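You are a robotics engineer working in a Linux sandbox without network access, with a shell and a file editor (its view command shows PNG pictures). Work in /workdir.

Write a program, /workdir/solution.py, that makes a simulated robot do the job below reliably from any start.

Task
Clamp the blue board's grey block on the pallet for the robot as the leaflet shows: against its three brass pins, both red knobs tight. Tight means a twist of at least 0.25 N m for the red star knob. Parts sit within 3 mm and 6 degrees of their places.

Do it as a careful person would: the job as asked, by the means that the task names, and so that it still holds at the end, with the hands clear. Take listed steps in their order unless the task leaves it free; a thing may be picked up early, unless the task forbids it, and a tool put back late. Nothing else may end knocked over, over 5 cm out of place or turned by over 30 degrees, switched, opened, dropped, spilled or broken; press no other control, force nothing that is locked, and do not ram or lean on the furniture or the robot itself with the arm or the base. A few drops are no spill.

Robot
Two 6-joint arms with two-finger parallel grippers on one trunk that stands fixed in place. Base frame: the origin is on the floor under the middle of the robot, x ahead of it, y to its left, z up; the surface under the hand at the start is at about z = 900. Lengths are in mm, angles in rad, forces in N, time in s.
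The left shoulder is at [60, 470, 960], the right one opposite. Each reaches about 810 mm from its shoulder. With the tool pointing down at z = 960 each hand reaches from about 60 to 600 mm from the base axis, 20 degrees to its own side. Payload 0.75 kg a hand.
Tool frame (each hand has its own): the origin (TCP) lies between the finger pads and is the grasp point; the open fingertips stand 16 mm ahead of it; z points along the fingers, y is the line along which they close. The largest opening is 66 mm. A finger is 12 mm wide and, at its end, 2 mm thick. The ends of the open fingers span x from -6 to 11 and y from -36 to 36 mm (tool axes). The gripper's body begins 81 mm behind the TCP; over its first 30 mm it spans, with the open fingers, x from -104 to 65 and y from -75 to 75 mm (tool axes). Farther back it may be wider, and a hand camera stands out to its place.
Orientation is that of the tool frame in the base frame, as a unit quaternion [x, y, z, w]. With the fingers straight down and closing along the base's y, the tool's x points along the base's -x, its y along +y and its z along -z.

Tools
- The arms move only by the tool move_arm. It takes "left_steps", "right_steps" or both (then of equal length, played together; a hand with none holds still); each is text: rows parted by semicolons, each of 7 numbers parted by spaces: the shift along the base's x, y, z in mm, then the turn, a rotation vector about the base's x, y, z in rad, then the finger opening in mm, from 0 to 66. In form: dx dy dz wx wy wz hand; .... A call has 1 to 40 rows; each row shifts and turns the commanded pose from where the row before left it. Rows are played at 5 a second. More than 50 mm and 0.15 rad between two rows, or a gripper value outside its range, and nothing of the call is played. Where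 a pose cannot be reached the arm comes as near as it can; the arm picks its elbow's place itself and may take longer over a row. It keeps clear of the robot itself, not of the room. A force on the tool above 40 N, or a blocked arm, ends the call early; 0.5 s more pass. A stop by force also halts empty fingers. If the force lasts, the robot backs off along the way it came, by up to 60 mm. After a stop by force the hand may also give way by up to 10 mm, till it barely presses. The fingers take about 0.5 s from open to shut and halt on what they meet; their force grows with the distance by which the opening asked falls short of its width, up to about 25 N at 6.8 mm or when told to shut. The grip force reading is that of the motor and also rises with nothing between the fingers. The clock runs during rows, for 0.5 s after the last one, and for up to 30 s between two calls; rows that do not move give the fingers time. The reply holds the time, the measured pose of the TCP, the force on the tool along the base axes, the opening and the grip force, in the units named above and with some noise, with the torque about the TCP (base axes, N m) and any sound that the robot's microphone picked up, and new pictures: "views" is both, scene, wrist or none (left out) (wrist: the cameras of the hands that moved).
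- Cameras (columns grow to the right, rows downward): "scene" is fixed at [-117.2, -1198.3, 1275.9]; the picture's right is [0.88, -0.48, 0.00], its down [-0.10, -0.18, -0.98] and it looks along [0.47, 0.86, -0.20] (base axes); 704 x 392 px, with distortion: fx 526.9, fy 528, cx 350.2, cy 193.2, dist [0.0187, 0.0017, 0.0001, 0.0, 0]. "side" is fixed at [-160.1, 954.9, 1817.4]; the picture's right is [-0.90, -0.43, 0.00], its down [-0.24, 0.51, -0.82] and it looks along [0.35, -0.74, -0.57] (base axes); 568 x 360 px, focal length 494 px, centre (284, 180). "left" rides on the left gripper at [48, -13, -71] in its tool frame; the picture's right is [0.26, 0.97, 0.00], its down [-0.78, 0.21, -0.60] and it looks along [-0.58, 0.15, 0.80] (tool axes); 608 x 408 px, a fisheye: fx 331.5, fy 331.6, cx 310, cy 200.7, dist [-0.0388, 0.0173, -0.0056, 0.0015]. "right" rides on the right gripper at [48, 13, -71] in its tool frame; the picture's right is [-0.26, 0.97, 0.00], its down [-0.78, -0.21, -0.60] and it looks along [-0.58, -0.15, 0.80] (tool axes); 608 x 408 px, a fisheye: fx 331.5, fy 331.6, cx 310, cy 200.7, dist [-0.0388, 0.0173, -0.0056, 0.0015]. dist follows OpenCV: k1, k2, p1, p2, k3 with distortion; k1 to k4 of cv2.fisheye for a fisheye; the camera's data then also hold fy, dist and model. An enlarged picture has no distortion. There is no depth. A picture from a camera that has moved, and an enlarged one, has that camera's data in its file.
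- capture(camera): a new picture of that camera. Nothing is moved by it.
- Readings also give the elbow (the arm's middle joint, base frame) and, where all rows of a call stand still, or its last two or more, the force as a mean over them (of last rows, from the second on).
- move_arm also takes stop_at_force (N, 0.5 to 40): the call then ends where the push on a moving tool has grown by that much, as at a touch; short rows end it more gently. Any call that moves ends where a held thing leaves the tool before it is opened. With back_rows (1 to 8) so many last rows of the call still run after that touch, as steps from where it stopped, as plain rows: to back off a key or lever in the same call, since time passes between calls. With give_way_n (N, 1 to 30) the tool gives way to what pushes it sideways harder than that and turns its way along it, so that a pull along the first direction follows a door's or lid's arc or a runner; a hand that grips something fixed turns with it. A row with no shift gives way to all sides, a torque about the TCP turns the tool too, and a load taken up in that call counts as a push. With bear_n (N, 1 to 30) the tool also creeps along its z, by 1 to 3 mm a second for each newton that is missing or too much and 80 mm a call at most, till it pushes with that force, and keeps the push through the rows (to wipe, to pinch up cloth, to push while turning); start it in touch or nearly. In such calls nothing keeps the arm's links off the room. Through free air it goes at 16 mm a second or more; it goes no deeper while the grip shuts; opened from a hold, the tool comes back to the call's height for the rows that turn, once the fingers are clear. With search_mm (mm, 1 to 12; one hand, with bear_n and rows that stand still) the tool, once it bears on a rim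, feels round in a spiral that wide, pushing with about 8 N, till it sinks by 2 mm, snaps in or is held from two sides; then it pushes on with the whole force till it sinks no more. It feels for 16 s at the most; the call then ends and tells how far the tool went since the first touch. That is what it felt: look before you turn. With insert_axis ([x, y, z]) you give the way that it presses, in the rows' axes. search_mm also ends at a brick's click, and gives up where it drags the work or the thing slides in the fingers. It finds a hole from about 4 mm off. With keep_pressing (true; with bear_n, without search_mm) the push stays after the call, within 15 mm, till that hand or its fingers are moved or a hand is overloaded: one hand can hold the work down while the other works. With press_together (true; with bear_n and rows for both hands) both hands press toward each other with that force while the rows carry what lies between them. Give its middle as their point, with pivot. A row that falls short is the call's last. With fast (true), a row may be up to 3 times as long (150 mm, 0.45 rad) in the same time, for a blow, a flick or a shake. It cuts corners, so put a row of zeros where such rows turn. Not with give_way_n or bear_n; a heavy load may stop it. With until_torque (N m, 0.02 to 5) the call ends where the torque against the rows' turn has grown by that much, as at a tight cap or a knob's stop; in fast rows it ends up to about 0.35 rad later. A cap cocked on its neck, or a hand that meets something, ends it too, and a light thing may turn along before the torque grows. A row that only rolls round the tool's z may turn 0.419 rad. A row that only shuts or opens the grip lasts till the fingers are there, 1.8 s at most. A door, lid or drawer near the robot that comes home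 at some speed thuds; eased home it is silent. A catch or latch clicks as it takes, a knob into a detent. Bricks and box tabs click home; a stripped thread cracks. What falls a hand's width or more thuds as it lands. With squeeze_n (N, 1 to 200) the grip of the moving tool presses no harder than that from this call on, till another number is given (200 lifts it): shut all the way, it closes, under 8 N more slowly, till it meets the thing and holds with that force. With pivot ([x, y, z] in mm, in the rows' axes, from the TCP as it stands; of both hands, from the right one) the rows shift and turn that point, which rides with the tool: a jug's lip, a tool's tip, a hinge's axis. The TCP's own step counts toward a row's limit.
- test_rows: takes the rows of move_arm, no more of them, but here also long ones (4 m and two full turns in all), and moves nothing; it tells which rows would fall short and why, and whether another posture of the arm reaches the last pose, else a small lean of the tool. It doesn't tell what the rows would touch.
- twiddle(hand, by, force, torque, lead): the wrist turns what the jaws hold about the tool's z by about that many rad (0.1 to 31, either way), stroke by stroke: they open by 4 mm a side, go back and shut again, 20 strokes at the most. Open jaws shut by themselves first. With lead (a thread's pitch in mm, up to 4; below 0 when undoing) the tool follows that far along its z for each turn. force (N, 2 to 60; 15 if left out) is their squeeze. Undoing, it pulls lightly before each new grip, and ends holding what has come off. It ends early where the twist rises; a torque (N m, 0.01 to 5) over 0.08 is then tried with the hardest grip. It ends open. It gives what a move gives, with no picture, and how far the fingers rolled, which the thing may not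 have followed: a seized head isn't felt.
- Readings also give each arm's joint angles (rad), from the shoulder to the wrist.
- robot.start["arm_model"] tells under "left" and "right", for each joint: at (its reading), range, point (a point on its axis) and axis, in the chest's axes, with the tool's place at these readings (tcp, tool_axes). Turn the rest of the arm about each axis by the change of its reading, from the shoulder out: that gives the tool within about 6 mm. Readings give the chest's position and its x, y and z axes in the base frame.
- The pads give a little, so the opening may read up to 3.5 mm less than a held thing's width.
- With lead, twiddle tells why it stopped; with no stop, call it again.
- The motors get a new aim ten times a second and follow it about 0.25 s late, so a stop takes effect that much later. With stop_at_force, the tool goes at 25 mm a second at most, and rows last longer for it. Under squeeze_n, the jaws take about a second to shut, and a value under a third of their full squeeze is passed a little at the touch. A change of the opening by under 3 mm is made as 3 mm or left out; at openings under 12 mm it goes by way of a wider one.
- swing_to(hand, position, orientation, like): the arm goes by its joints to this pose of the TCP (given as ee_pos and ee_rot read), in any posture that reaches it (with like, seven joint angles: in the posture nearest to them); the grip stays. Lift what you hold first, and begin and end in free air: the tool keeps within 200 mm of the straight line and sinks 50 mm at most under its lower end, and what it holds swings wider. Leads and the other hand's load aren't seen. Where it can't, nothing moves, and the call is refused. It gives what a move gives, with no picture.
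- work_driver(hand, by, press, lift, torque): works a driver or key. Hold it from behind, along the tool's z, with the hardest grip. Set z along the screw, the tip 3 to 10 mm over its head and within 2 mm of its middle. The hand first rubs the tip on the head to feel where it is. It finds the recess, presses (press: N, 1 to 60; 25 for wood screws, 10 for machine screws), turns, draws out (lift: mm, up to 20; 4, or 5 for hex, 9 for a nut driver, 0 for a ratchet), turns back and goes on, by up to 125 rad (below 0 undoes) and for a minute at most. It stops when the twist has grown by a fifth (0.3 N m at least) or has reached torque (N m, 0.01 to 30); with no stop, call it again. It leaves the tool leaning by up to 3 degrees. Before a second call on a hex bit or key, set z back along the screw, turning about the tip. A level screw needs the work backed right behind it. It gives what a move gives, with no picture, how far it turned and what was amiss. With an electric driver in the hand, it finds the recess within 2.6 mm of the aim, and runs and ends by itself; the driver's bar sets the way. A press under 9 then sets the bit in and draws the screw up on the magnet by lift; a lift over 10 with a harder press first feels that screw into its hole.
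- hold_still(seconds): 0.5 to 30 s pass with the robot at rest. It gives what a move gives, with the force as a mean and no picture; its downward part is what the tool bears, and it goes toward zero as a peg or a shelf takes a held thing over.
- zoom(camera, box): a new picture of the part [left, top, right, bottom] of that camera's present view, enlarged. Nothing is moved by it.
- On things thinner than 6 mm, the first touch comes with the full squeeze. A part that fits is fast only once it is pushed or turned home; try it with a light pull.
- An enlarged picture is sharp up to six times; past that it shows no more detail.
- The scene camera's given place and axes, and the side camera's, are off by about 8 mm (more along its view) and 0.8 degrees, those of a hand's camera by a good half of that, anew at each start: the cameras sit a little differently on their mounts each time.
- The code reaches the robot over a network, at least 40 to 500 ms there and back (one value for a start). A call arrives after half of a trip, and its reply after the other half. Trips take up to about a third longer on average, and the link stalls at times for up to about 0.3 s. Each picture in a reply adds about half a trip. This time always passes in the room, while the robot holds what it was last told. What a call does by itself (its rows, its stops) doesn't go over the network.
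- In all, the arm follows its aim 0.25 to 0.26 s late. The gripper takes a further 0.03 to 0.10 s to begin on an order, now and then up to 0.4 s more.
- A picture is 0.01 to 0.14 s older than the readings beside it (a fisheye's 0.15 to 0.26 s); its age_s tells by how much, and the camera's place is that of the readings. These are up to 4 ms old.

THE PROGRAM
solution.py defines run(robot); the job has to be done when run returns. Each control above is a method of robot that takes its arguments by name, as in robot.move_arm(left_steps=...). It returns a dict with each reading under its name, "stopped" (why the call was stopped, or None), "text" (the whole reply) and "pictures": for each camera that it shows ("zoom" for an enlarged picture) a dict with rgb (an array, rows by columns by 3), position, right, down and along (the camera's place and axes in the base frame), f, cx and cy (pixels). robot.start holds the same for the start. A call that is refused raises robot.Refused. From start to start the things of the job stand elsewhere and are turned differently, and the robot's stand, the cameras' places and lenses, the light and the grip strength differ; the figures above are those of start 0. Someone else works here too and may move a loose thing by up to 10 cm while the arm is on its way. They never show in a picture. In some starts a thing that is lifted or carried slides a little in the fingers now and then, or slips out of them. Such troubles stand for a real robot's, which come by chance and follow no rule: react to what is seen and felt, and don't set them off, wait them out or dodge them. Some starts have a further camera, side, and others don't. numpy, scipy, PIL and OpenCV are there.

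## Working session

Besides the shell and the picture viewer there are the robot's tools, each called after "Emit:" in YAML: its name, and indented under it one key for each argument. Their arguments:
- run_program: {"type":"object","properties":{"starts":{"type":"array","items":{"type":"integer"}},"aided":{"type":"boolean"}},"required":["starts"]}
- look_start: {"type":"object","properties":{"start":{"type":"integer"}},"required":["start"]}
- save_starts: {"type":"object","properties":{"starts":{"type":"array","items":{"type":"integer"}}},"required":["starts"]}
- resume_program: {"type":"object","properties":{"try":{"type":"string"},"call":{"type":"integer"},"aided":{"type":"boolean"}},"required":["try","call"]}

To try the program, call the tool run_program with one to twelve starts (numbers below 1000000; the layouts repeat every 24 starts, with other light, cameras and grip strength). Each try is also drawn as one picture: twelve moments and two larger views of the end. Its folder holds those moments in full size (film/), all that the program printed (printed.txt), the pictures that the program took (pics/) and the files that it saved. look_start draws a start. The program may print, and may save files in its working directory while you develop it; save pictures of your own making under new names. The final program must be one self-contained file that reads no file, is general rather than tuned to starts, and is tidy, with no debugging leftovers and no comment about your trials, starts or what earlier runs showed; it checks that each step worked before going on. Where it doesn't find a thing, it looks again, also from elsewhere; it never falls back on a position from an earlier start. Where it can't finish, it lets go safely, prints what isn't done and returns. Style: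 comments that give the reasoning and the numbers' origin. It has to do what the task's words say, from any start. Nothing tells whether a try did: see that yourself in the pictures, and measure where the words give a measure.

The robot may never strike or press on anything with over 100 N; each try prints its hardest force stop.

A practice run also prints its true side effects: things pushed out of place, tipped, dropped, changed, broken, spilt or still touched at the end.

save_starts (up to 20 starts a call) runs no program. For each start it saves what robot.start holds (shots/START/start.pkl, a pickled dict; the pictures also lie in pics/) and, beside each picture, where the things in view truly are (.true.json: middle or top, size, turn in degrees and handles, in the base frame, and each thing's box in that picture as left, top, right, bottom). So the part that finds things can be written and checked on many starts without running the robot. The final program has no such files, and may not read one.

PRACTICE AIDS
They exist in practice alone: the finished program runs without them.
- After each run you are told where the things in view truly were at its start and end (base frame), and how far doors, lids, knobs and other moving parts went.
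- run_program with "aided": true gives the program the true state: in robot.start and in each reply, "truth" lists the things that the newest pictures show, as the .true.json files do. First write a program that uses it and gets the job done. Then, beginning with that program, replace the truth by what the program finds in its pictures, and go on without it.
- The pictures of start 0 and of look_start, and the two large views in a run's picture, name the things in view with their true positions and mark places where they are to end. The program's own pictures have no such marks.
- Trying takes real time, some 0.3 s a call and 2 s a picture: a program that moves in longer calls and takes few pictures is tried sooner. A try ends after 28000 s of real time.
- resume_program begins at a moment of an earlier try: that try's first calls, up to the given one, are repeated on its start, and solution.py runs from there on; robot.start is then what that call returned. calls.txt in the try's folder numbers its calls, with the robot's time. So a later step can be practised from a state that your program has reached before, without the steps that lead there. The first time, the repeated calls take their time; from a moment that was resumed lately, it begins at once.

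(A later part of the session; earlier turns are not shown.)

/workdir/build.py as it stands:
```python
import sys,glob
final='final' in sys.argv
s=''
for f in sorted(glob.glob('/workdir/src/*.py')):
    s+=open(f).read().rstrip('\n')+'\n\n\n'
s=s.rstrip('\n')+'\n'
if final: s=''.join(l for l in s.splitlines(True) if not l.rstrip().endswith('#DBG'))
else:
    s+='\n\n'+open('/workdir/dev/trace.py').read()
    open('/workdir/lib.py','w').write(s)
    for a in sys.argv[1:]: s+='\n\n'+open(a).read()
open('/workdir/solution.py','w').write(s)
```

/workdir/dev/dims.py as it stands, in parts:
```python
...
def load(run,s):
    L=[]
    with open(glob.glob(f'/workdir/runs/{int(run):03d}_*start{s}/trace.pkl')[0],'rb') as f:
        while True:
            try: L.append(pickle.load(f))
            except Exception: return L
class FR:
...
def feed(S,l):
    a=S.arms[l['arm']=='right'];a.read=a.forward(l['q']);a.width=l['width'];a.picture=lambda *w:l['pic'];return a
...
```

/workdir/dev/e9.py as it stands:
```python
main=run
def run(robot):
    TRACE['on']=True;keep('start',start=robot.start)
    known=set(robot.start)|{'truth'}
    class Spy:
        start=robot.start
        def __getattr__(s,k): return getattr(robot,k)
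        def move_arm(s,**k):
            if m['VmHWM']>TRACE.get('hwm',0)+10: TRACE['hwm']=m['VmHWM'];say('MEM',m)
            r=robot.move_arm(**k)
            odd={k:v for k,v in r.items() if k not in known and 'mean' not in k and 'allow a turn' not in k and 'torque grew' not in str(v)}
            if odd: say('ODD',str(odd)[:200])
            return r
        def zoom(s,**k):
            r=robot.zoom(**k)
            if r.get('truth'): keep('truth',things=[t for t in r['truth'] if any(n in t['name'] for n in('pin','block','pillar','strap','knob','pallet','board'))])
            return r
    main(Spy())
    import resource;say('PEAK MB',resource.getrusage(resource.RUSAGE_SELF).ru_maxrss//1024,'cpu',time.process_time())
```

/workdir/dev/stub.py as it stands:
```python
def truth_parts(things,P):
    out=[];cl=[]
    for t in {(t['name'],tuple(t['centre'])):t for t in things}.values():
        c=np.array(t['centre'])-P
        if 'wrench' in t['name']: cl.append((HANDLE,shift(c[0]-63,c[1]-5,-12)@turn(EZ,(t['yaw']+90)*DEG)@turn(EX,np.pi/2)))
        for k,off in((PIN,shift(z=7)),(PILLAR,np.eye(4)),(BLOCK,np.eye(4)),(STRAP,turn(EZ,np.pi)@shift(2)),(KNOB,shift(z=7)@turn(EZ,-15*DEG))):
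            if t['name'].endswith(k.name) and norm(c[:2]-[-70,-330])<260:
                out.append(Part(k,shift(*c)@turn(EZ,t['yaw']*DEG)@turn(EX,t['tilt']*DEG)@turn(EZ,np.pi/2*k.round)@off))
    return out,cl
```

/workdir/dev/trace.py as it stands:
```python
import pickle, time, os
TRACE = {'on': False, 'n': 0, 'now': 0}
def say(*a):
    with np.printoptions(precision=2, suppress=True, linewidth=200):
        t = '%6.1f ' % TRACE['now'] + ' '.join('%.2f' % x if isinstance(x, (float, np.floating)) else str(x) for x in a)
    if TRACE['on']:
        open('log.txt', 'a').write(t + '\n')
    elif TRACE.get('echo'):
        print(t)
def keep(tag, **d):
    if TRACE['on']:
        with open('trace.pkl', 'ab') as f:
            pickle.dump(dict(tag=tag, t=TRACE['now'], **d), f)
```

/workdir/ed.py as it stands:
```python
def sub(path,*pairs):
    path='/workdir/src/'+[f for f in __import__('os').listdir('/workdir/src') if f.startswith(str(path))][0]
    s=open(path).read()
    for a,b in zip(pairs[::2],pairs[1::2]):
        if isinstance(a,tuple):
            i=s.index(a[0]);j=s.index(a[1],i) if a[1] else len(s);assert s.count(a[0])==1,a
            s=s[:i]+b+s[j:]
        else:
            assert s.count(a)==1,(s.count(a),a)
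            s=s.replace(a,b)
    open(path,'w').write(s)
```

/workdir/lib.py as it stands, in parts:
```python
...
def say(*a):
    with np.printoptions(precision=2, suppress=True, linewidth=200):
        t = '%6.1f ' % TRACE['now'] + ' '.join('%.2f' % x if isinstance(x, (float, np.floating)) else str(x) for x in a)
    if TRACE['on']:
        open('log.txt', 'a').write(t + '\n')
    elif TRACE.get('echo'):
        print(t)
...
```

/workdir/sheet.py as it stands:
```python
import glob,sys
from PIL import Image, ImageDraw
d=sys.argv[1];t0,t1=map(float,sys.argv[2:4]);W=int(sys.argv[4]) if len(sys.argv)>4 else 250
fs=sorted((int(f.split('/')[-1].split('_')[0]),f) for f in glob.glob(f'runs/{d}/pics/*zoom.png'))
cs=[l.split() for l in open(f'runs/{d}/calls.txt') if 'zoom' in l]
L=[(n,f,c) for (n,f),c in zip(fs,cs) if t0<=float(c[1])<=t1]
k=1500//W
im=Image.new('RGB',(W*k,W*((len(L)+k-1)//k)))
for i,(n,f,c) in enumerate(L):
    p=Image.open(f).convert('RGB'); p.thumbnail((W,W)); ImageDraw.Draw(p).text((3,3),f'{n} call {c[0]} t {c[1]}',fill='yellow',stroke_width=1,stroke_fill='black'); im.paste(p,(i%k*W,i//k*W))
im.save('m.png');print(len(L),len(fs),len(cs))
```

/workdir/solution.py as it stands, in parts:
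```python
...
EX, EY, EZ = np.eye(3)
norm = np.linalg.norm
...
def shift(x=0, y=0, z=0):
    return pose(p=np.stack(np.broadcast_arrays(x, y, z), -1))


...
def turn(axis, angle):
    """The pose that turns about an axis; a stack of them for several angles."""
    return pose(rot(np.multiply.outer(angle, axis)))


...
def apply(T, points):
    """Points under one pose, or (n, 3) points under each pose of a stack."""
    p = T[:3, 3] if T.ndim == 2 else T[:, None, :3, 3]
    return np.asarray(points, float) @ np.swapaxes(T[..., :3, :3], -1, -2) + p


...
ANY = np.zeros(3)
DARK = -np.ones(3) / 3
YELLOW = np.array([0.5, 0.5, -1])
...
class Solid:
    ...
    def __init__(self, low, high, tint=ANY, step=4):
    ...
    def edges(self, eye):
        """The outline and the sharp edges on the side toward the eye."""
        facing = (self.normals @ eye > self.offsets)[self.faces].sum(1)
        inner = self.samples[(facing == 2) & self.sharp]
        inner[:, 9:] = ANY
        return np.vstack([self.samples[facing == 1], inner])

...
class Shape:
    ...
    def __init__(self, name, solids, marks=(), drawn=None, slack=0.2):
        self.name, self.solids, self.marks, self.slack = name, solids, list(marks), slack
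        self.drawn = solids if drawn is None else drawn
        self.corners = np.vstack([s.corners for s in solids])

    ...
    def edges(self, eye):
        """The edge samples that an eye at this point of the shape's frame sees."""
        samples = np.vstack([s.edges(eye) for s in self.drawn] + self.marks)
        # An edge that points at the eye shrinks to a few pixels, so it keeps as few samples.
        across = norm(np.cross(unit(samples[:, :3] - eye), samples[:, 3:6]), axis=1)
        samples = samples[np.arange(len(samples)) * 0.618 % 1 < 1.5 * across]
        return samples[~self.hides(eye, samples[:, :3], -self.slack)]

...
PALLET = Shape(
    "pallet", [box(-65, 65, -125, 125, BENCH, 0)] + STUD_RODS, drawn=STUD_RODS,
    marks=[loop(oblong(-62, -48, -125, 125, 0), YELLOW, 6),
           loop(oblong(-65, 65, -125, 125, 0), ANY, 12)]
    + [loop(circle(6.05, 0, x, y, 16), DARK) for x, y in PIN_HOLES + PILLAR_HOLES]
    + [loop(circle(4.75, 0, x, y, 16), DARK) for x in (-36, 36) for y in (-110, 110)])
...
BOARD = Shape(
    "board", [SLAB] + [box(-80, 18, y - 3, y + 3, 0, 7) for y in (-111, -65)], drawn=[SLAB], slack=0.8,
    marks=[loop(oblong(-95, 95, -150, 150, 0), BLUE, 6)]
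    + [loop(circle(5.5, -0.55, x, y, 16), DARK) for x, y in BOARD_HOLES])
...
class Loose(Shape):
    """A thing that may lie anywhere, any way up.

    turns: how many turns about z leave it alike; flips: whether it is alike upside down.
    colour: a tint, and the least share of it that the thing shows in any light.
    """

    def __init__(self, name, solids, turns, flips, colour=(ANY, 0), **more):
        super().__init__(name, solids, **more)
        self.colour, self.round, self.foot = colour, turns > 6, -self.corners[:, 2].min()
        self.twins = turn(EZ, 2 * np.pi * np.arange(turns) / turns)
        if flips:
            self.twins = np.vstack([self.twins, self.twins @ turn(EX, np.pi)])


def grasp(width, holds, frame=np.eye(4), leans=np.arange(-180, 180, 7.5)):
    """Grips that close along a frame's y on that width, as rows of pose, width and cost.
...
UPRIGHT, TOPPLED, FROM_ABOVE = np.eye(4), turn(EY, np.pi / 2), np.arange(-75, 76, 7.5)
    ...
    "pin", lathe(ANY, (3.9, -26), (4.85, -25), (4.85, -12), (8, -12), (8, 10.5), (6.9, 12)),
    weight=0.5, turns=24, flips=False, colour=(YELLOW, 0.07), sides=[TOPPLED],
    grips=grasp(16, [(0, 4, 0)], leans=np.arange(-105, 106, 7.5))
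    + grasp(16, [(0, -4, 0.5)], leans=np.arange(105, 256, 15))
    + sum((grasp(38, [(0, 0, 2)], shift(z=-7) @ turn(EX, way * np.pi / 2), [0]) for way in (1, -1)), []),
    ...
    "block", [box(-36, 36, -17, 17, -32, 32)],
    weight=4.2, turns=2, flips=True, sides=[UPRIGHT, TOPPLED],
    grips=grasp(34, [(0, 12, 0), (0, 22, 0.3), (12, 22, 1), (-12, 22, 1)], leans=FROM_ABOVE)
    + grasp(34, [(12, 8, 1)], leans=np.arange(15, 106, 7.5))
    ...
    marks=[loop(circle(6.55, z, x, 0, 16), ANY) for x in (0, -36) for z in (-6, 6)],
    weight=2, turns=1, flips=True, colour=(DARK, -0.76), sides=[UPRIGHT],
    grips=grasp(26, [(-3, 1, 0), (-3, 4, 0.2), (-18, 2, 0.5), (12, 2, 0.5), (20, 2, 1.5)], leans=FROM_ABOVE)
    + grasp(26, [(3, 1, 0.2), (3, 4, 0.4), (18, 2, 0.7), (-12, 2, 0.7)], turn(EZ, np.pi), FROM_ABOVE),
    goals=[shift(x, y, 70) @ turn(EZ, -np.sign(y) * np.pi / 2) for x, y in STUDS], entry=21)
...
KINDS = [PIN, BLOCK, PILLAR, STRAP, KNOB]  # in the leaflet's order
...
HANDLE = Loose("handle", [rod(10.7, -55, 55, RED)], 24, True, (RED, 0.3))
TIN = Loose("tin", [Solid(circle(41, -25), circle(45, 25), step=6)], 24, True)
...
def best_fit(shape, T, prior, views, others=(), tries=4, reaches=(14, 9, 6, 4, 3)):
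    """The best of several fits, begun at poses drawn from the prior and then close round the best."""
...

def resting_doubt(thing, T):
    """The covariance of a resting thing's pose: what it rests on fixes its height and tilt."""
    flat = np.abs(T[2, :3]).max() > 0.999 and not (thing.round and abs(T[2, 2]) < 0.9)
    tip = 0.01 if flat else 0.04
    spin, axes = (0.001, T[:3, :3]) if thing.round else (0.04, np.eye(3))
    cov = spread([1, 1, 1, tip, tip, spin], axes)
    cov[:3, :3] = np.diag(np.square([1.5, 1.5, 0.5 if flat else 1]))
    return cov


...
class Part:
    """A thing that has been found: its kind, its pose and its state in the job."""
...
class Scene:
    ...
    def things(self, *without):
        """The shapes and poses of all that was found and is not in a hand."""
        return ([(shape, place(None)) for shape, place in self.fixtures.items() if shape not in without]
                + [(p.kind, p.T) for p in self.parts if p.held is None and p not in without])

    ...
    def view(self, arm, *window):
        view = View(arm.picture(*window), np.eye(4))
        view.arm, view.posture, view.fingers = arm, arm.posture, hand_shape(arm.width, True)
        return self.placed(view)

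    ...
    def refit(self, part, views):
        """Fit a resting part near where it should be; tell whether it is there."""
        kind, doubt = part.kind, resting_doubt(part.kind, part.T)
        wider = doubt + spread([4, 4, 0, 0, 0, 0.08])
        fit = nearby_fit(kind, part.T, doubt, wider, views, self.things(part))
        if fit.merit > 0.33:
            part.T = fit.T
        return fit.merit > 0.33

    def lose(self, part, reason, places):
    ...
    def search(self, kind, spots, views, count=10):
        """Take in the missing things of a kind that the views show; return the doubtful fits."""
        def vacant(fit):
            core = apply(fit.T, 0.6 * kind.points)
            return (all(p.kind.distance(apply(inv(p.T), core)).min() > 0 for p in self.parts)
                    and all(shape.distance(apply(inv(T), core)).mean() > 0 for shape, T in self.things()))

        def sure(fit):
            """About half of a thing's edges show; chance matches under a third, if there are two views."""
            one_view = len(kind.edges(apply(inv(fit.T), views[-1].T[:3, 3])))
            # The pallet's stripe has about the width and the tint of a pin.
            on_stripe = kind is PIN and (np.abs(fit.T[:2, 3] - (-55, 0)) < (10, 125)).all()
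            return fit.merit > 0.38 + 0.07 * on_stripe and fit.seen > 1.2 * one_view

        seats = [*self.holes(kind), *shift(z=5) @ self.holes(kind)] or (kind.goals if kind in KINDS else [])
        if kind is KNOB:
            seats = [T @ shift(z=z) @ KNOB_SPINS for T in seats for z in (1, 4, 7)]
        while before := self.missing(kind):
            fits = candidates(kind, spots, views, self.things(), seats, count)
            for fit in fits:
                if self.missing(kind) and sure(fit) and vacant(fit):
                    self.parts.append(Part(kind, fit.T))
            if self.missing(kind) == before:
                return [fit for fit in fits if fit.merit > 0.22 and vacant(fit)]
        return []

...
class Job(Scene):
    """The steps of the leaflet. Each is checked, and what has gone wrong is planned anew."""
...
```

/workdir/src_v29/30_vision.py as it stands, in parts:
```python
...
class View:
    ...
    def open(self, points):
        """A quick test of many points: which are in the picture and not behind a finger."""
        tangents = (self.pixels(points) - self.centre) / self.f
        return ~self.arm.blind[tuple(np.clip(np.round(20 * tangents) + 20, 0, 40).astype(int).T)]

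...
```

View /workdir/m.png

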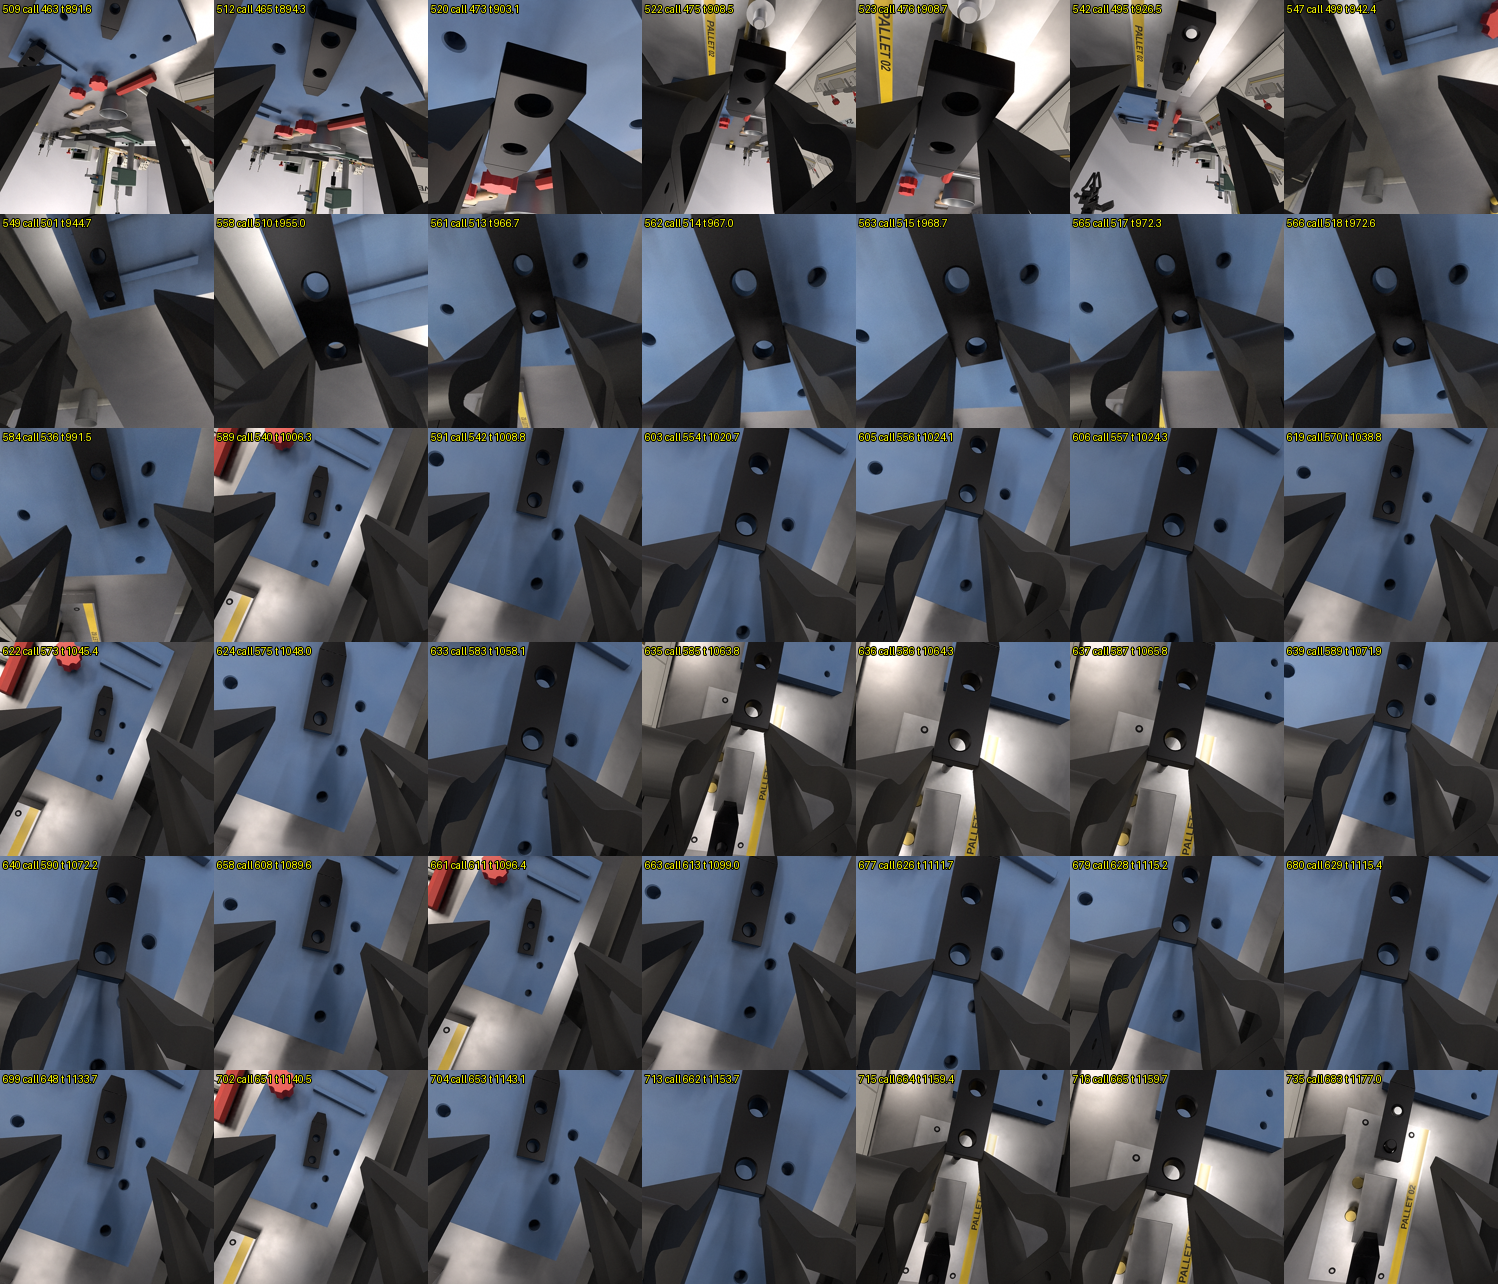

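```bash
cd /workdir; cat src/30_vision.py; cat dev/dims.py; cat a53.py
```

```text
# ---------------------------------------------------------------- fitting shapes to pictures

class View:
    """An enlarged (so undistorted) picture, its camera's pose and what blocks its sight."""

    def __init__(self, picture, T):
        self.rgb, self.T = picture["rgb"], T
        self.f, self.centre = picture["f"], np.array([picture["cx"], picture["cy"]])
        self.image = cv2.GaussianBlur(self.rgb.astype(np.float32), (0, 0), 0.9)
        self.size = np.array(self.rgb.shape[1::-1])
        self.hand = []
        self.picture = picture  #DBG

    def from_camera(self, others=()):
        """The same view in its camera's frame, with the others blocking its sight too."""
        view = copy(self)
        view.T = np.eye(4)
        view.hand = [(shape, inv(self.T) @ T) for shape, T in [*self.hand, *others]]
        return view

    def pixels(self, points):
        v = (points - self.T[:3, 3]) @ self.T[:3, :3]
        return self.centre + self.f * v[..., :2] / np.maximum(v[..., 2:], 1)

    def inside(self, pixels):
        return ((pixels > 3) & (pixels < self.size - 4)).all(-1)

    def on_level(self, pixels, z):
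        """Where the rays through these pixels meet the level z."""
        rays = np.c_[(pixels - self.centre) / self.f, np.ones(len(pixels))] @ self.T[:3, :3].T
        return self.T[:3, 3] + rays * (z - self.T[2, 3]) / np.minimum(rays[:, 2:], -0.01)

    def patches(self, tint, least, z):
        """Patches of a tint as oblongs on the level z: pose (x lengthwise), length and width."""
        mask = (self.image @ tint > least * (self.image.mean(2) + 30)).astype(np.uint8)
        mask = cv2.morphologyEx(mask, cv2.MORPH_CLOSE, np.ones((3, 3)))
        outlines = cv2.findContours(mask, cv2.RETR_EXTERNAL, cv2.CHAIN_APPROX_SIMPLE)[0]
        for outline in sorted(outlines, key=cv2.contourArea, reverse=True)[:6]:
            corners = self.on_level(outline[:, 0], z)[:, :2].astype(np.float32)
            middle, sides, angle = cv2.minAreaRect(corners)
            angle += 90 * (sides[0] < sides[1])
            yield shift(*middle, z) @ turn(EZ, angle % 180 * DEG), max(sides), min(sides)

    def in_sight(self, points):
        """A quick test of many points: which are in the picture and not behind a finger."""
        tangents = (self.pixels(points) - self.centre) / self.f
        return ~self.arm.blind[tuple(np.clip(np.round(20 * tangents) + 20, 0, 40).astype(int).T)]

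    def share(self, points, tint):
        """How strong a tint is at those points, against their brightness."""
        u, v = np.clip(self.pixels(points), 0, self.size - 1).astype(int).T
        return self.image[v, u] @ tint / (self.image[v, u].mean(1) + 30)

    def clear(self, points, others=()):
        """Which points are in the picture, behind neither the hand nor the others."""
        free = self.inside(self.pixels(points))
        for shape, T in [*self.hand, *others]:
            back = inv(T)
            free &= ~shape.hides(apply(back, self.T[:3, 3]), apply(back, points), 0.6)
        return free

    def edges(self, shape, T, others=()):
        """The edge samples of a shape at T that this view shows."""
        samples = shape.edges(apply(inv(T), self.T[:3, 3]))
        points = apply(T, samples[:, :3])
        # Drawn 2 mm toward the camera, so that a thing isn't hidden by what it stands on.
        return samples[self.clear(points + 2 * unit(self.T[:3, 3] - points), others)]

    def project(self, samples, T):
        """Pixels and outward normals of edge samples, and how a twist of T moves them outward."""
        points = apply(T, samples[:, :3])
        rays = points - self.T[:3, 3]
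        planes = np.cross(rays, samples[:, 3:6] @ T[:3, :3].T)
        planes *= np.where((planes * (samples[:, 6:9] @ T[:3, :3].T)).sum(1) < 0, -1, 1)[:, None]
        planes /= norm(planes @ self.T[:3, :2], axis=1, keepdims=True) + 1e-9
        rate = planes * self.f / (rays @ self.T[:3, 2])[:, None]
        return (self.pixels(points), planes @ self.T[:3, :2],
                np.hstack([rate, np.cross(points - T[:3, 3], rate)]))

    def colours(self, pixels):
        p = pixels.astype(np.float32)
        return cv2.remap(self.image, p[..., 0], p[..., 1], cv2.INTER_LINEAR,
                         borderMode=cv2.BORDER_REPLICATE)

    def match(self, pixels, normals, tints, reach):
        """How far out along each normal the likeliest edge lies, and its weight (0 to 1)."""
        k = np.arange(-int(reach.max()) - 2, int(reach.max()) + 3)
        track = pixels[:, None] + normals[:, None] * k[:, None]
        aside = normals[:, None, ::-1] * [1.5, -1.5]
        left, right = self.colours(track + aside), self.colours(track - aside)
        profile = (left + right + self.colours(track)) / 3
        fall = profile[:, :-2] - profile[:, 2:]
        # Square roots, so that a step in the dark counts for more than the same in the bright.
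        gain = np.sqrt(150 / (profile[:, 1:-1].mean(2) + 40))
        step = gain * np.where(tints.any(1)[:, None], (fall * tints[:, None]).sum(2),
                               norm(fall, axis=2) / 1.7)
        a, b, c, k = step[:, :-2], step[:, 1:-1], step[:, 2:], k[2:-2]
        # An edge that crosses the expected one at more than about 30 degrees is another's.
        aligned = norm((left - right)[:, 2:-2], axis=2) < 0.9 * norm(fall[:, 1:-1], axis=2)
        peak = (b >= a) & (b > c) & aligned & (np.abs(k) <= reach[:, None])
        merit = peak * np.sqrt(np.clip(b, 0, 60)) * np.exp(-0.8 * (k / reach[:, None]) ** 2)
        best = np.arange(len(pixels)), merit.argmax(1)
        a, b, c = a[best], b[best], c[best]
        offset = k[best[1]] + np.clip(0.5 * (a - c) / np.minimum(a - 2 * b + c, -1e-6), -0.5, 0.5)
        # Steps of up to 3 grey levels are grain.
        return offset, np.clip((b - 3) / 6, 0, 1) * (merit[best] > 0)


class Fit:
    """The pose near T that lays a shape's edges on the pictures' edges.

    prior is the covariance of T. The results: T, its covariance cov, the number
    of edge samples in sight (seen) and the share of them that found an edge (support).
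    Each round looks for edges within its reach, in pixels; 1.2 is what blur and grain leave.
    """

    def __init__(self, shape, T, prior, views, others=(), reaches=(14, 9, 6, 4, 3), begin=None):
        start, stiffness = T, np.linalg.inv(prior)
        self.T = T if begin is None else begin
        self.cov, self.seen, self.support = prior, 0, 0.0
        for reach in reaches:
            found = []
            for view in views:
                samples = view.edges(shape, self.T, others)
                if reach > 25:  # From so far off, only coloured edges can be told from others.
                    samples = samples[np.ptp(samples[:, 9:], axis=1) > 0]
                if len(samples):
                    pixels, normals, J = view.project(samples, self.T)
                    doubt = np.sqrt(((J @ prior) * J).sum(1))
                    found.append((J, *view.match(pixels, normals, samples[:, 9:],
                                                 np.minimum(3 + 3 * doubt, reach))))
            if not found:
                self.seen, self.support = 0, 0.0
                continue
            J, offset, weight = (np.concatenate(column) for column in zip(*found))
            moved, step = gap(start, self.T), np.zeros(6)
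            for _ in range(4):
                w = weight / (1 + ((offset - J @ step) / (0.4 * reach)) ** 2) ** 2
                self.cov = np.linalg.inv(J.T @ (J * w[:, None]) + stiffness)
                step = self.cov @ (J.T @ (w * offset) - stiffness @ moved)
            self.T = nudge(self.T, step)
            self.seen = len(J)
            self.support = np.mean(weight * (np.abs(offset - J @ step) < 1.2))

    @property
    def merit(self):
        """The support, marked down where little of the shape is in sight."""
        return self.support * self.seen / (self.seen + 25)


def best_fit(shape, T, prior, views, others=(), tries=4, reaches=(14, 9, 6, 4, 3)):
    """The best of several fits, begun at poses drawn from the prior and then close round the best."""
    random, begin = np.random.default_rng(0), T
    for far, askew, reaches in (15, 0.3, reaches), (8, 0.015, reaches[-4:]):
        scatter = np.linalg.inv(np.linalg.inv(prior) + np.linalg.inv(spread([far] * 3 + [askew] * 3)))
        twists = random.normal(size=(tries, 6)) @ np.linalg.cholesky(scatter).T
        best = max((Fit(shape, T, prior, views, others, reaches, start)
                    for start in [begin, *nudge(begin, twists[1:])]), key=lambda fit: fit.merit)
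        begin = best.T
    return best


def nearby_fit(shape, T, prior, wider, views, others):
    """The fit within a prior or, if that is poor and the other clearly better, within a wider one."""
    fit = best_fit(shape, T, prior, views, others, 5, (24, 14, 9, 5, 3))
    other = best_fit(shape, T, wider, views, others, 25, (24, 14, 9, 5, 3)) if fit.merit < 0.5 else fit
    return other if other.merit > fit.merit + 0.08 else fit
import sys;sys.path[:0]=['/workdir','/workdir/dev']
from lib import *
from viz import grid
np.set_printoptions(linewidth=220,suppress=True,precision=2)
def campose(c):
    u,_,vt=np.linalg.svd(np.array([c['right'],c['down'],c['along']]).T)
    return pose(u@vt,c['position'])
def draw(v,items,others=(),im=None,crop=False):
    im=v.rgb.copy() if im is None else im;U=[]
    for shape,T in items:
        E=v.edges(shape,T,others)
        if not len(E): continue
        u,n,J=v.project(E,T);o,w=v.match(u,n,E[:,9:],np.full(len(E),3));U.append(u)
        for p,g in zip(u,(w>.3)&(np.abs(o)<1.2)):
            cv2.circle(im,tuple(np.round(p*4).astype(int).tolist()),4,(0,255,0) if g else (255,0,255),-1,shift=2)
    if crop and U:
        u=np.vstack(U);c=(u.min(0)+u.max(0))/2;h=int(np.ptp(u,axis=0).max()/2+25)
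        im=cv2.getRectSubPix(im,(2*h,2*h),tuple(np.round(c)+.5))
    return im
def refine(make,D,cases,reps=4,sig=2,reach=(6,4,3,3,3,3,3,3)):
    """cases: list of dict(T, prior, views, arg)"""
    keys=list(D);D=dict(D)
    for rep in range(reps):
        A=np.eye(len(keys))/sig**2;b=np.zeros(len(keys));cache={};sup=[]
        for c in cases:
            rows=[]
            for v,arg in zip(c['views'],c.get('args') or [None]*len(c['views'])):
                if arg not in cache: cache[arg]=[make(type('o',(),d),arg) for d in [D]+[{**D,k:D[k]+1e-4} for k in keys]]
                S=cache[arg];T=c['T'];Es=[v.edges(s,T,c.get('others',())) for s in S]
                if len(set(map(len,Es)))>1 or not len(Es[0]): continue
                u,n,J=v.project(Es[0],T);o,w=v.match(u,n,Es[0][:,9:],np.full(len(u),reach[rep]))
                Jd=np.array([((v.pixels(apply(T,e[:,:3]))-u)*n).sum(1)/1e-4 for e in Es[1:]]).T
                rows.append((J,Jd,o,w))
            c['lin']=None
            if not rows: continue
            J,Jd,o,w=(np.concatenate(x) for x in zip(*rows));sup.append(np.mean(w*(np.abs(o)<1.2)));w=w/(1+(o/(.4*reach[rep]))**2)**2
            W=np.linalg.inv(c['prior']);c.setdefault('T0',c['T'])
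            Hc=np.linalg.inv(J.T@(J*w[:,None])+W);B=J.T@(Jd*w[:,None]);gc=J.T@(w*o)-W@gap(c['T0'],c['T'])
            A+=Jd.T@(Jd*w[:,None])-B.T@Hc@B;b+=Jd.T@(w*o)-B.T@Hc@gc;c['lin']=Hc,B,gc
        dx=np.linalg.solve(A,b);D={k:D[k]+dx[i] for i,k in enumerate(keys)}
        for c in cases:
            if c['lin']: Hc,B,gc=c['lin'];c['T']=nudge(c['T'],Hc@(gc-B@dx))
    print(round(np.mean(sup),2),{k:round(float(x),2) for k,x in D.items()})
    return D
import glob,json,os
def load(run,s):
    L=[]
    with open(glob.glob(f'/workdir/runs/{int(run):03d}_*start{s}/trace.pkl')[0],'rb') as f:
        while True:
            try: L.append(pickle.load(f))
            except Exception: return L
class FR:
    def __init__(s,st): s.start=st
def feed(S,l):
    a=S.arms[l['arm']=='right'];a.read=a.forward(l['q']);a.width=l['width'];a.picture=lambda *w:l['pic'];return a
exec(open('/workdir/dev/stub.py').read())
PP={0:(460,20),1:(460,120),2:(510,170),3:(460,120),4:(460,220),5:(460,120),6:(460,320),7:(510,270),8:(460,220),9:(560,20),10:(510,270),11:(460,70)}
def surveyed(s,run=None):
    L=load(run or (9 if s in(0,4) else 12),s);S=Job(FR(L[0]['start']))
    S.fixtures={PALLET:lambda _:np.eye(4),BOARD:S.calibration.board};S.clutter=[(BEHIND,np.eye(4))]
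    sv=[l for l in L if l['tag']=='survey']
    if sv: ns=sv[0]['n'];sv=sv[0]
    elif run and run>12:
        t=float([l for l in open(glob.glob(f'/workdir/runs/{run:03d}_*start{s}/log.txt')[0]) if 'SURVEY' in l][0].split()[0])
        lk=[l for l in L if l['tag']=='look' and l['t']<=t+.05];ns=[l['n'] for l in lk[-10:]];sv=[l for l in L if l['tag']=='look' and l['t']>t+.05][0]
    else:
        n=[l for l in L if l['tag']=='fit'][0]['n'];ns=range(n-9,n+1);sv=[l for l in L if l['tag']=='look' and l['n']==n+1][0]
    S.calibration.state,S.calibration.cov=sv['state'],sv['cov'];V=[]
    for l in L:
        if l['tag']=='view' and l['n'] in ns: V.append(S.view(feed(S,l)));V[-1].number=l['n']
    tr=[]
    if s%24<12:
        th=[t for f in glob.glob(f'/workdir/shots/{s%24}/pics/*.true.json') for t in json.load(open(f))['things']]
        tr=truth_parts(th,np.r_[PP[s%24],924])[0]
    return S,V,tr
import sys;sys.path.insert(0,'dev')
from dims import *
import lib,time
if os.environ.get('VAR'): exec(open(os.environ['VAR']).read(),lib.__dict__)
for a in sys.argv[1:]:
    run,s=map(int,a.split(':'))
    L=load(run,s);st=[l for l in L if l['tag']=='state'];ref=[(n,T[:3,3]) for n,T,*_ in st[0]['parts']] if st else [];del L
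    S,V,tr=surveyed(s,run);S.survey=lambda:V;t=time.time();notes=[]
    def seek(kind,spots,views,r):
        if S.missing(kind):
            d=S.search(kind,spots,views,30);notes.append(kind.name+('+' if not S.missing(kind) else ' MISSING '+' '.join(f"{f.merit:.2f}@{f.T[:3,3].round()}" for f in d[:2])))
    S.seek=seek;S.take_stock()
    got=[(p.kind.name,p.T[:3,3]) for p in S.parts]
    diff=lambda A,B:[(n,p.round().tolist()) for n,p in A if not any(m==n and norm(p-q)<7 for m,q in B)]
    print(a,round(time.time()-t),notes,'lack',diff(ref,got),'extra',diff(got,ref) if ref else '?',flush=True)
    if hasattr(lib,'ALL'):
        pickle.dump((lib.ALL,ref),open(f'/tmp/all_{run}_{s}.pkl','wb'));lib.ALL.clear()
```

```bash
cd /workdir; python3 sheet.py 033_start98 335 640 166
```

```text
35 289 289
```

View /workdir/m.png

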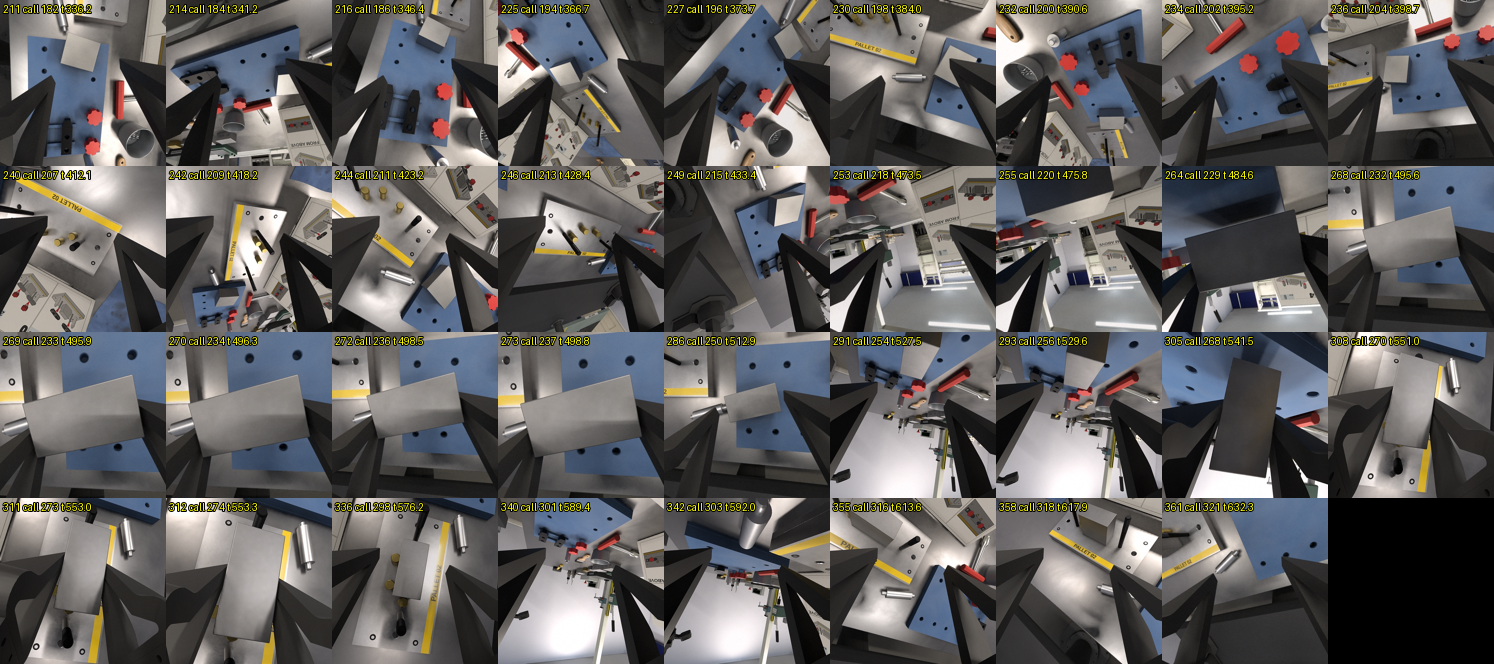

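```bash
cd /workdir; cp solution.py /tmp/keep.py; python3 build.py dev/e9.py; cp /tmp/keep.py solution.py; cat > a60.py <<'E'
import sys;sys.path.insert(0,'dev')
from dims import *
LK={'strap':[shift(-36)@turn(EZ,np.pi),shift(-4)@turn(EZ,np.pi)],'pin':[turn(EX,np.pi),shift(z=-14)@turn(EX,np.pi)]}
KK={k.name:k for k in KINDS+[HANDLE,TIN]}
for a in sys.argv[1:]:
    run,s=map(int,a.split(':'))
    L=load(run,s);S=Job(FR(L[0]['start']))
    S.fixtures={PALLET:lambda _:np.eye(4),BOARD:S.calibration.board}
    views={l['n']:l for l in L if l['tag']=='view'};looks={l['n']:l for l in L if l['tag']=='look'}
    out={'strap':[],'pin':[]}
    for l in L:
        if l['tag']=='fit' and not l.get('load') and l['kind'] in LK and l['n'] in looks:
            lk=looks[l['n']];S.calibration.state=lk['state'];v=S.view(feed(S,views[l['n']]));kind=KK[l['kind']];T=l['T']
            S.parts=[Part(KK[n],P) for n,P in lk['parts'] if not(n==kind.name and norm(P[:3,3]-T[:3,3])<12)]
            f=lambda T:best_fit(kind,T,resting_doubt(kind,T),[v],S.things(),3,(9,5,3))
            m=f(T).merit;low=lambda T:apply(T,kind.corners)[:,2].min()
            if m<.33: continue
            o=[f(T@A).merit for A in LK[kind.name] if abs(low(T@A)-low(T))<4]
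            if o: out[kind.name].append((m-max(o),m,l['n']))
    print(a,*[k+' '+' '.join('%.2f(%.2f #%d)'%x for x in sorted(v)[:3])+' med %.2f'%np.median([x[0] for x in v]) for k,v in out.items()],flush=True)
E
export OMP_NUM_THREADS=1 OPENBLAS_NUM_THREADS=1; (python3 a60.py 31:80 31:77 31:69 31:72 31:58 31:85 29:66 29:70 29:71 > /tmp/o1 &  python3 a60.py 29:73 29:74 29:90 28:61 28:62 28:64 28:65 28:67 28:68 > /tmp/o2; wait); cat /tmp/o1 /tmp/o2
```

```text
31:80 strap 0.15(0.66 #75) 0.16(0.77 #65) 0.16(0.82 #67) med 0.22 pin 0.19(0.42 #27) 0.23(0.50 #34) 0.29(0.61 #13) med 0.33
31:77 strap 0.09(0.63 #76) 0.13(0.70 #88) 0.13(0.75 #78) med 0.14 pin 0.03(0.34 #27) 0.15(0.50 #153) 0.17(0.46 #31) med 0.26
31:69 strap 0.16(0.69 #64) 0.17(0.69 #52) 0.17(0.79 #68) med 0.19 pin 0.08(0.43 #128) 0.13(0.48 #128) 0.19(0.49 #19) med 0.30
31:72 strap 0.08(0.67 #82) 0.08(0.66 #70) 0.09(0.72 #78) med 0.17 pin 0.25(0.53 #135) 0.33(0.61 #28) 0.33(0.61 #23) med 0.35
31:58 strap 0.12(0.73 #76) 0.12(0.65 #84) 0.14(0.73 #72) med 0.18 pin 0.19(0.54 #50) 0.19(0.47 #145) 0.23(0.51 #145) med 0.30
31:85 strap 0.08(0.68 #81) 0.12(0.74 #85) 0.13(0.79 #79) med 0.14 pin 0.10(0.38 #155) 0.15(0.44 #155) 0.17(0.49 #155) med 0.28
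29:66 strap 0.06(0.72 #83) 0.08(0.69 #88) 0.10(0.77 #87) med 0.13 pin 0.17(0.45 #14) 0.26(0.47 #156) 0.32(0.64 #18) med 0.42
29:70 strap 0.11(0.72 #59) 0.13(0.71 #73) 0.15(0.81 #63) med 0.17 pin 0.14(0.46 #32) 0.37(0.63 #18) 0.38(0.72 #14) med 0.41
29:71 strap 0.09(0.76 #71) 0.10(0.53 #156) 0.11(0.71 #76) med 0.13 pin 0.21(0.49 #156) 0.22(0.43 #25) 0.35(0.66 #18) med 0.39
29:73 strap 0.12(0.80 #68) 0.12(0.77 #73) 0.13(0.80 #69) med 0.15 pin 0.17(0.52 #125) 0.19(0.44 #35) 0.26(0.62 #21) med 0.37
29:74 strap 0.13(0.75 #73) 0.13(0.80 #56) 0.13(0.78 #67) med 0.17 pin 0.34(0.68 #19) 0.34(0.67 #13) 0.35(0.65 #29) med 0.38
29:90 strap 0.09(0.66 #72) 0.10(0.64 #78) 0.10(0.70 #68) med 0.12 pin 0.17(0.42 #175) 0.18(0.36 #14) 0.22(0.58 #33) med 0.25
28:61 strap 0.06(0.75 #51) 0.11(0.83 #68) 0.15(0.81 #62) med 0.15 pin 0.12(0.34 #26) 0.13(0.35 #23) 0.18(0.37 #121) med 0.27
28:62 strap 0.13(0.76 #55) 0.13(0.80 #51) 0.15(0.79 #56) med 0.23 pin 0.22(0.48 #23) 0.34(0.60 #28) 0.39(0.61 #17) med 0.41
28:64 strap 0.07(0.69 #71) 0.11(0.79 #66) 0.13(0.70 #57) med 0.16 pin 0.29(0.56 #14) 0.33(0.63 #18) 0.45(0.64 #19) med 0.46
28:65 strap 0.10(0.70 #66) 0.12(0.75 #71) 0.13(0.77 #70) med 0.17 pin 0.07(0.38 #12) 0.17(0.49 #23) 0.25(0.55 #121) med 0.36
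28:67 strap 0.07(0.74 #80) 0.11(0.66 #84) 0.11(0.82 #79) med 0.18 pin 0.06(0.41 #141) 0.17(0.43 #25) 0.22(0.55 #141) med 0.28
28:68 strap 0.06(0.65 #77) 0.06(0.62 #81) 0.13(0.76 #76) med 0.14 pin 0.19(0.45 #24) 0.22(0.48 #25) 0.26(0.54 #19) med 0.34
```

```bash
cd /workdir; python3 - <<'E'
from ed import sub
sub(25,'''    colour: a tint, and the least share of it that the thing shows in any light.
''','''    colour: a tint, and the least share of it that the thing shows in any light.
    likenesses: other poses in which most of its edges, but not all, lie as they did.
''',
'''colour=(ANY, 0), **more):
        super().__init__(name, solids, **more)
''','''colour=(ANY, 0), likenesses=(), **more):
        super().__init__(name, solids, **more)
        self.likenesses = likenesses
''',
'''colour=(YELLOW, 0.07), sides=[TOPPLED],
''','''colour=(YELLOW, 0.07), sides=[TOPPLED],
    likenesses=[shift(z=z) @ turn(EX, np.pi) for z in (0, -14)],
''',
'''sides=[UPRIGHT, TOPPLED],
    grips=grasp(34,''','''sides=[UPRIGHT, TOPPLED], likenesses=[TOPPLED],
    grips=grasp(34,''',
'''colour=(DARK, -0.76), sides=[UPRIGHT],
''','''colour=(DARK, -0.76), sides=[UPRIGHT],
    likenesses=[shift(36), shift(-36)] + [shift(x) @ turn(EZ, np.pi) for x in (-4, -36)],
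''')
sub(37,'''def resting_doubt(''','''def rivals(thing, T, views, others):
    """Fits of the poses that T could be mistaken for, resting on the same level."""
    for likeness in thing.likenesses:
        own, other = (apply(each, thing.corners)[:, 2].min() for each in (T, T @ likeness))
        rival = shift(z=own - other) @ T @ likeness
        yield best_fit(thing, rival, resting_doubt(thing, rival), views, others, 3, (9, 5, 3))


def resting_doubt(''')
sub(50,'''        if fit.merit > 0.33:
            part.T = fit.T
        return fit.merit > 0.33
''','''        there = fit.merit > 0.33
        if there and part.goal is None:  # A strap turned end for end still shows four fifths of its edges.
            there = all(rival.merit < fit.merit + 0.03
                        for rival in rivals(kind, fit.T, views, self.things(part)))
            there or say("   RIVAL")  #DBG
        if there:
            part.T = fit.T
        return there
''',
'''                    self.parts.append(Part(kind, fit.T))
''','''                    others = filter(vacant, filter(sure, rivals(kind, fit.T, views, self.things())))
                    self.parts.append(Part(kind, max([fit, *others], key=lambda each: each.merit).T))
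''')
s=open('a60.py').read()
s=s.replace("out={'strap':[],'pin':[]}","out={'strap':[],'pin':[],'block':[]}").replace("l['kind'] in LK","l['kind'] in out").replace("o=[f(T@A).merit for A in LK[kind.name] if abs(low(T@A)-low(T))<4]","o=[r.merit for r in rivals(kind,T,[v],S.things())]").replace("[:3])+' med","[:2])+' med")
open('a60.py','w').write(s)
E
python3 build.py dev/e9.py; cp final_v33.py solution.py; export OMP_NUM_THREADS=1 OPENBLAS_NUM_THREADS=1; (python3 a60.py 31:80 31:77 31:69 31:72 31:58 31:85 29:66 29:70 29:71 27:59 27:60 27:63 27:75 > /tmp/o1 &  python3 a60.py 29:73 29:74 29:90 28:61 28:62 28:64 28:65 28:67 28:68 27:76 27:79 27:81 27:82 > /tmp/o2; wait); cat /tmp/o1 /tmp/o2
```

```text
31:80 strap 0.16(0.77 #65) 0.16(0.82 #67) med 0.21 pin 0.18(0.42 #27) 0.23(0.50 #34) med 0.34 block 0.28(0.67 #139) 0.31(0.66 #41) med 0.31
31:77 strap 0.09(0.63 #76) 0.13(0.75 #78) med 0.15 pin 0.03(0.34 #27) 0.13(0.50 #153) med 0.25 block 0.24(0.69 #40) 0.28(0.62 #153) med 0.34
31:69 strap 0.16(0.69 #64) 0.17(0.69 #52) med 0.20 pin 0.08(0.43 #128) 0.15(0.48 #128) med 0.30 block 0.27(0.66 #128) 0.32(0.64 #36) med 0.32
31:72 strap 0.08(0.66 #70) 0.08(0.72 #78) med 0.17 pin 0.24(0.53 #135) 0.33(0.61 #28) med 0.35 block 0.10(0.50 #135) 0.33(0.69 #39) med 0.33
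31:58 strap 0.06(0.65 #84) 0.12(0.73 #76) med 0.18 pin 0.17(0.54 #50) 0.20(0.47 #145) med 0.30 block 0.25(0.64 #145) 0.33(0.65 #52) med 0.33
31:85 strap 0.08(0.68 #81) 0.12(0.74 #85) med 0.14 pin 0.10(0.38 #155) 0.17(0.49 #155) med 0.28 block 0.05(0.56 #155) 0.32(0.64 #45) med 0.32
29:66 strap 0.06(0.72 #83) 0.08(0.69 #88) med 0.13 pin 0.17(0.45 #14) 0.26(0.47 #156) med 0.41 block 0.21(0.57 #55) 0.25(0.40 #60) med 0.27
29:70 strap 0.11(0.72 #59) 0.13(0.71 #73) med 0.17 pin 0.12(0.46 #32) 0.37(0.72 #14) med 0.40 block 0.22(0.54 #123) 0.25(0.64 #42) med 0.27
29:71 strap 0.09(0.76 #71) 0.10(0.53 #156) med 0.13 pin 0.21(0.49 #156) 0.22(0.43 #25) med 0.39 block 0.21(0.55 #38) 0.26(0.34 #47) med 0.32
27:59 strap 0.11(0.68 #88) 0.12(0.75 #82) med 0.15 pin 0.17(0.48 #33) 0.21(0.47 #152) med 0.33 block 0.22(0.70 #55) 0.22(0.52 #152) med 0.23
27:60 strap 0.13(0.75 #56) 0.14(0.81 #67) med 0.19 pin 0.07(0.35 #17) 0.15(0.42 #30) med 0.30 block 0.17(0.49 #123) 0.24(0.58 #36) med 0.24
27:63 strap -0.02(0.64 #74) 0.04(0.54 #75) med 0.11 pin 0.23(0.54 #37) 0.32(0.60 #28) med 0.36 block 0.20(0.56 #143) 0.30(0.71 #38) med 0.35
27:75 strap 0.08(0.79 #66) 0.10(0.64 #71) med 0.18 pin 0.12(0.37 #124) 0.19(0.46 #124) med 0.32 block 0.27(0.67 #124) 0.28(0.60 #40) med 0.32
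29:73 strap 0.12(0.80 #68) 0.12(0.77 #73) med 0.15 pin 0.16(0.52 #125) 0.19(0.44 #35) med 0.34 block 0.22(0.59 #52) 0.25(0.59 #43) med 0.29
29:74 strap 0.13(0.75 #73) 0.13(0.80 #56) med 0.17 pin 0.28(0.65 #29) 0.34(0.68 #19) med 0.36 block 0.26(0.69 #34) 0.32(0.65 #137) med 0.35
29:90 strap 0.09(0.66 #72) 0.10(0.70 #68) med 0.12 pin 0.17(0.42 #175) 0.18(0.36 #14) med 0.23 block 0.18(0.63 #38) 0.20(0.57 #39) med 0.25
28:61 strap 0.06(0.75 #51) 0.11(0.83 #68) med 0.15 pin 0.07(0.37 #121) 0.10(0.34 #26) med 0.25 block 0.11(0.57 #121) 0.28(0.64 #36) med 0.28
28:62 strap 0.13(0.76 #55) 0.13(0.80 #51) med 0.23 pin 0.21(0.48 #23) 0.34(0.60 #28) med 0.40 block 0.29(0.62 #34) 0.32(0.66 #108) med 0.32
28:64 strap 0.07(0.69 #71) 0.11(0.79 #66) med 0.17 pin 0.29(0.56 #14) 0.33(0.63 #18) med 0.45 block 0.26(0.66 #40) 0.28(0.65 #44) med 0.29
28:65 strap 0.12(0.75 #71) 0.12(0.70 #66) med 0.16 pin 0.08(0.38 #12) 0.18(0.49 #23) med 0.36 block 0.02(0.39 #121) 0.15(0.60 #46) med 0.15
28:67 strap 0.07(0.74 #80) 0.10(0.66 #84) med 0.18 pin 0.06(0.41 #141) 0.16(0.44 #16) med 0.27 block 0.24(0.73 #46) 0.27(0.64 #141) med 0.31
28:68 strap 0.05(0.62 #81) 0.07(0.65 #77) med 0.14 pin 0.19(0.45 #24) 0.22(0.48 #25) med 0.34 block 0.22(0.63 #45) 0.24(0.67 #49) med 0.27
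27:76 strap 0.11(0.71 #52) 0.17(0.81 #64) med 0.22 pin 0.17(0.49 #27) 0.23(0.48 #17) med 0.33 block 0.29(0.62 #36) 0.30(0.71 #127) med 0.30
27:79 strap 0.10(0.74 #48) 0.13(0.84 #53) med 0.16 pin 0.27(0.48 #108) 0.28(0.58 #22) med 0.36 block 0.22(0.65 #108) 0.32(0.64 #35) med 0.32
27:81 strap 0.09(0.76 #85) 0.11(0.74 #89) med 0.17 pin 0.27(0.47 #41) 0.31(0.51 #33) med 0.34 block 0.17(0.44 #58) 0.23(0.43 #53) med 0.27
27:82 strap 0.10(0.78 #68) 0.13(0.72 #74) med 0.20 pin 0.14(0.46 #27) 0.18(0.49 #31) med 0.29 block 0.24(0.53 #46) 0.31(0.39 #51) med 0.31
```

Emit:
save_starts:
  starts: [98]

```text
shots/98: start.pkl, pics/000_scene.true.json, pics/000_right.true.json, pics/000_left.true.json, pics/000_side.true.json
```

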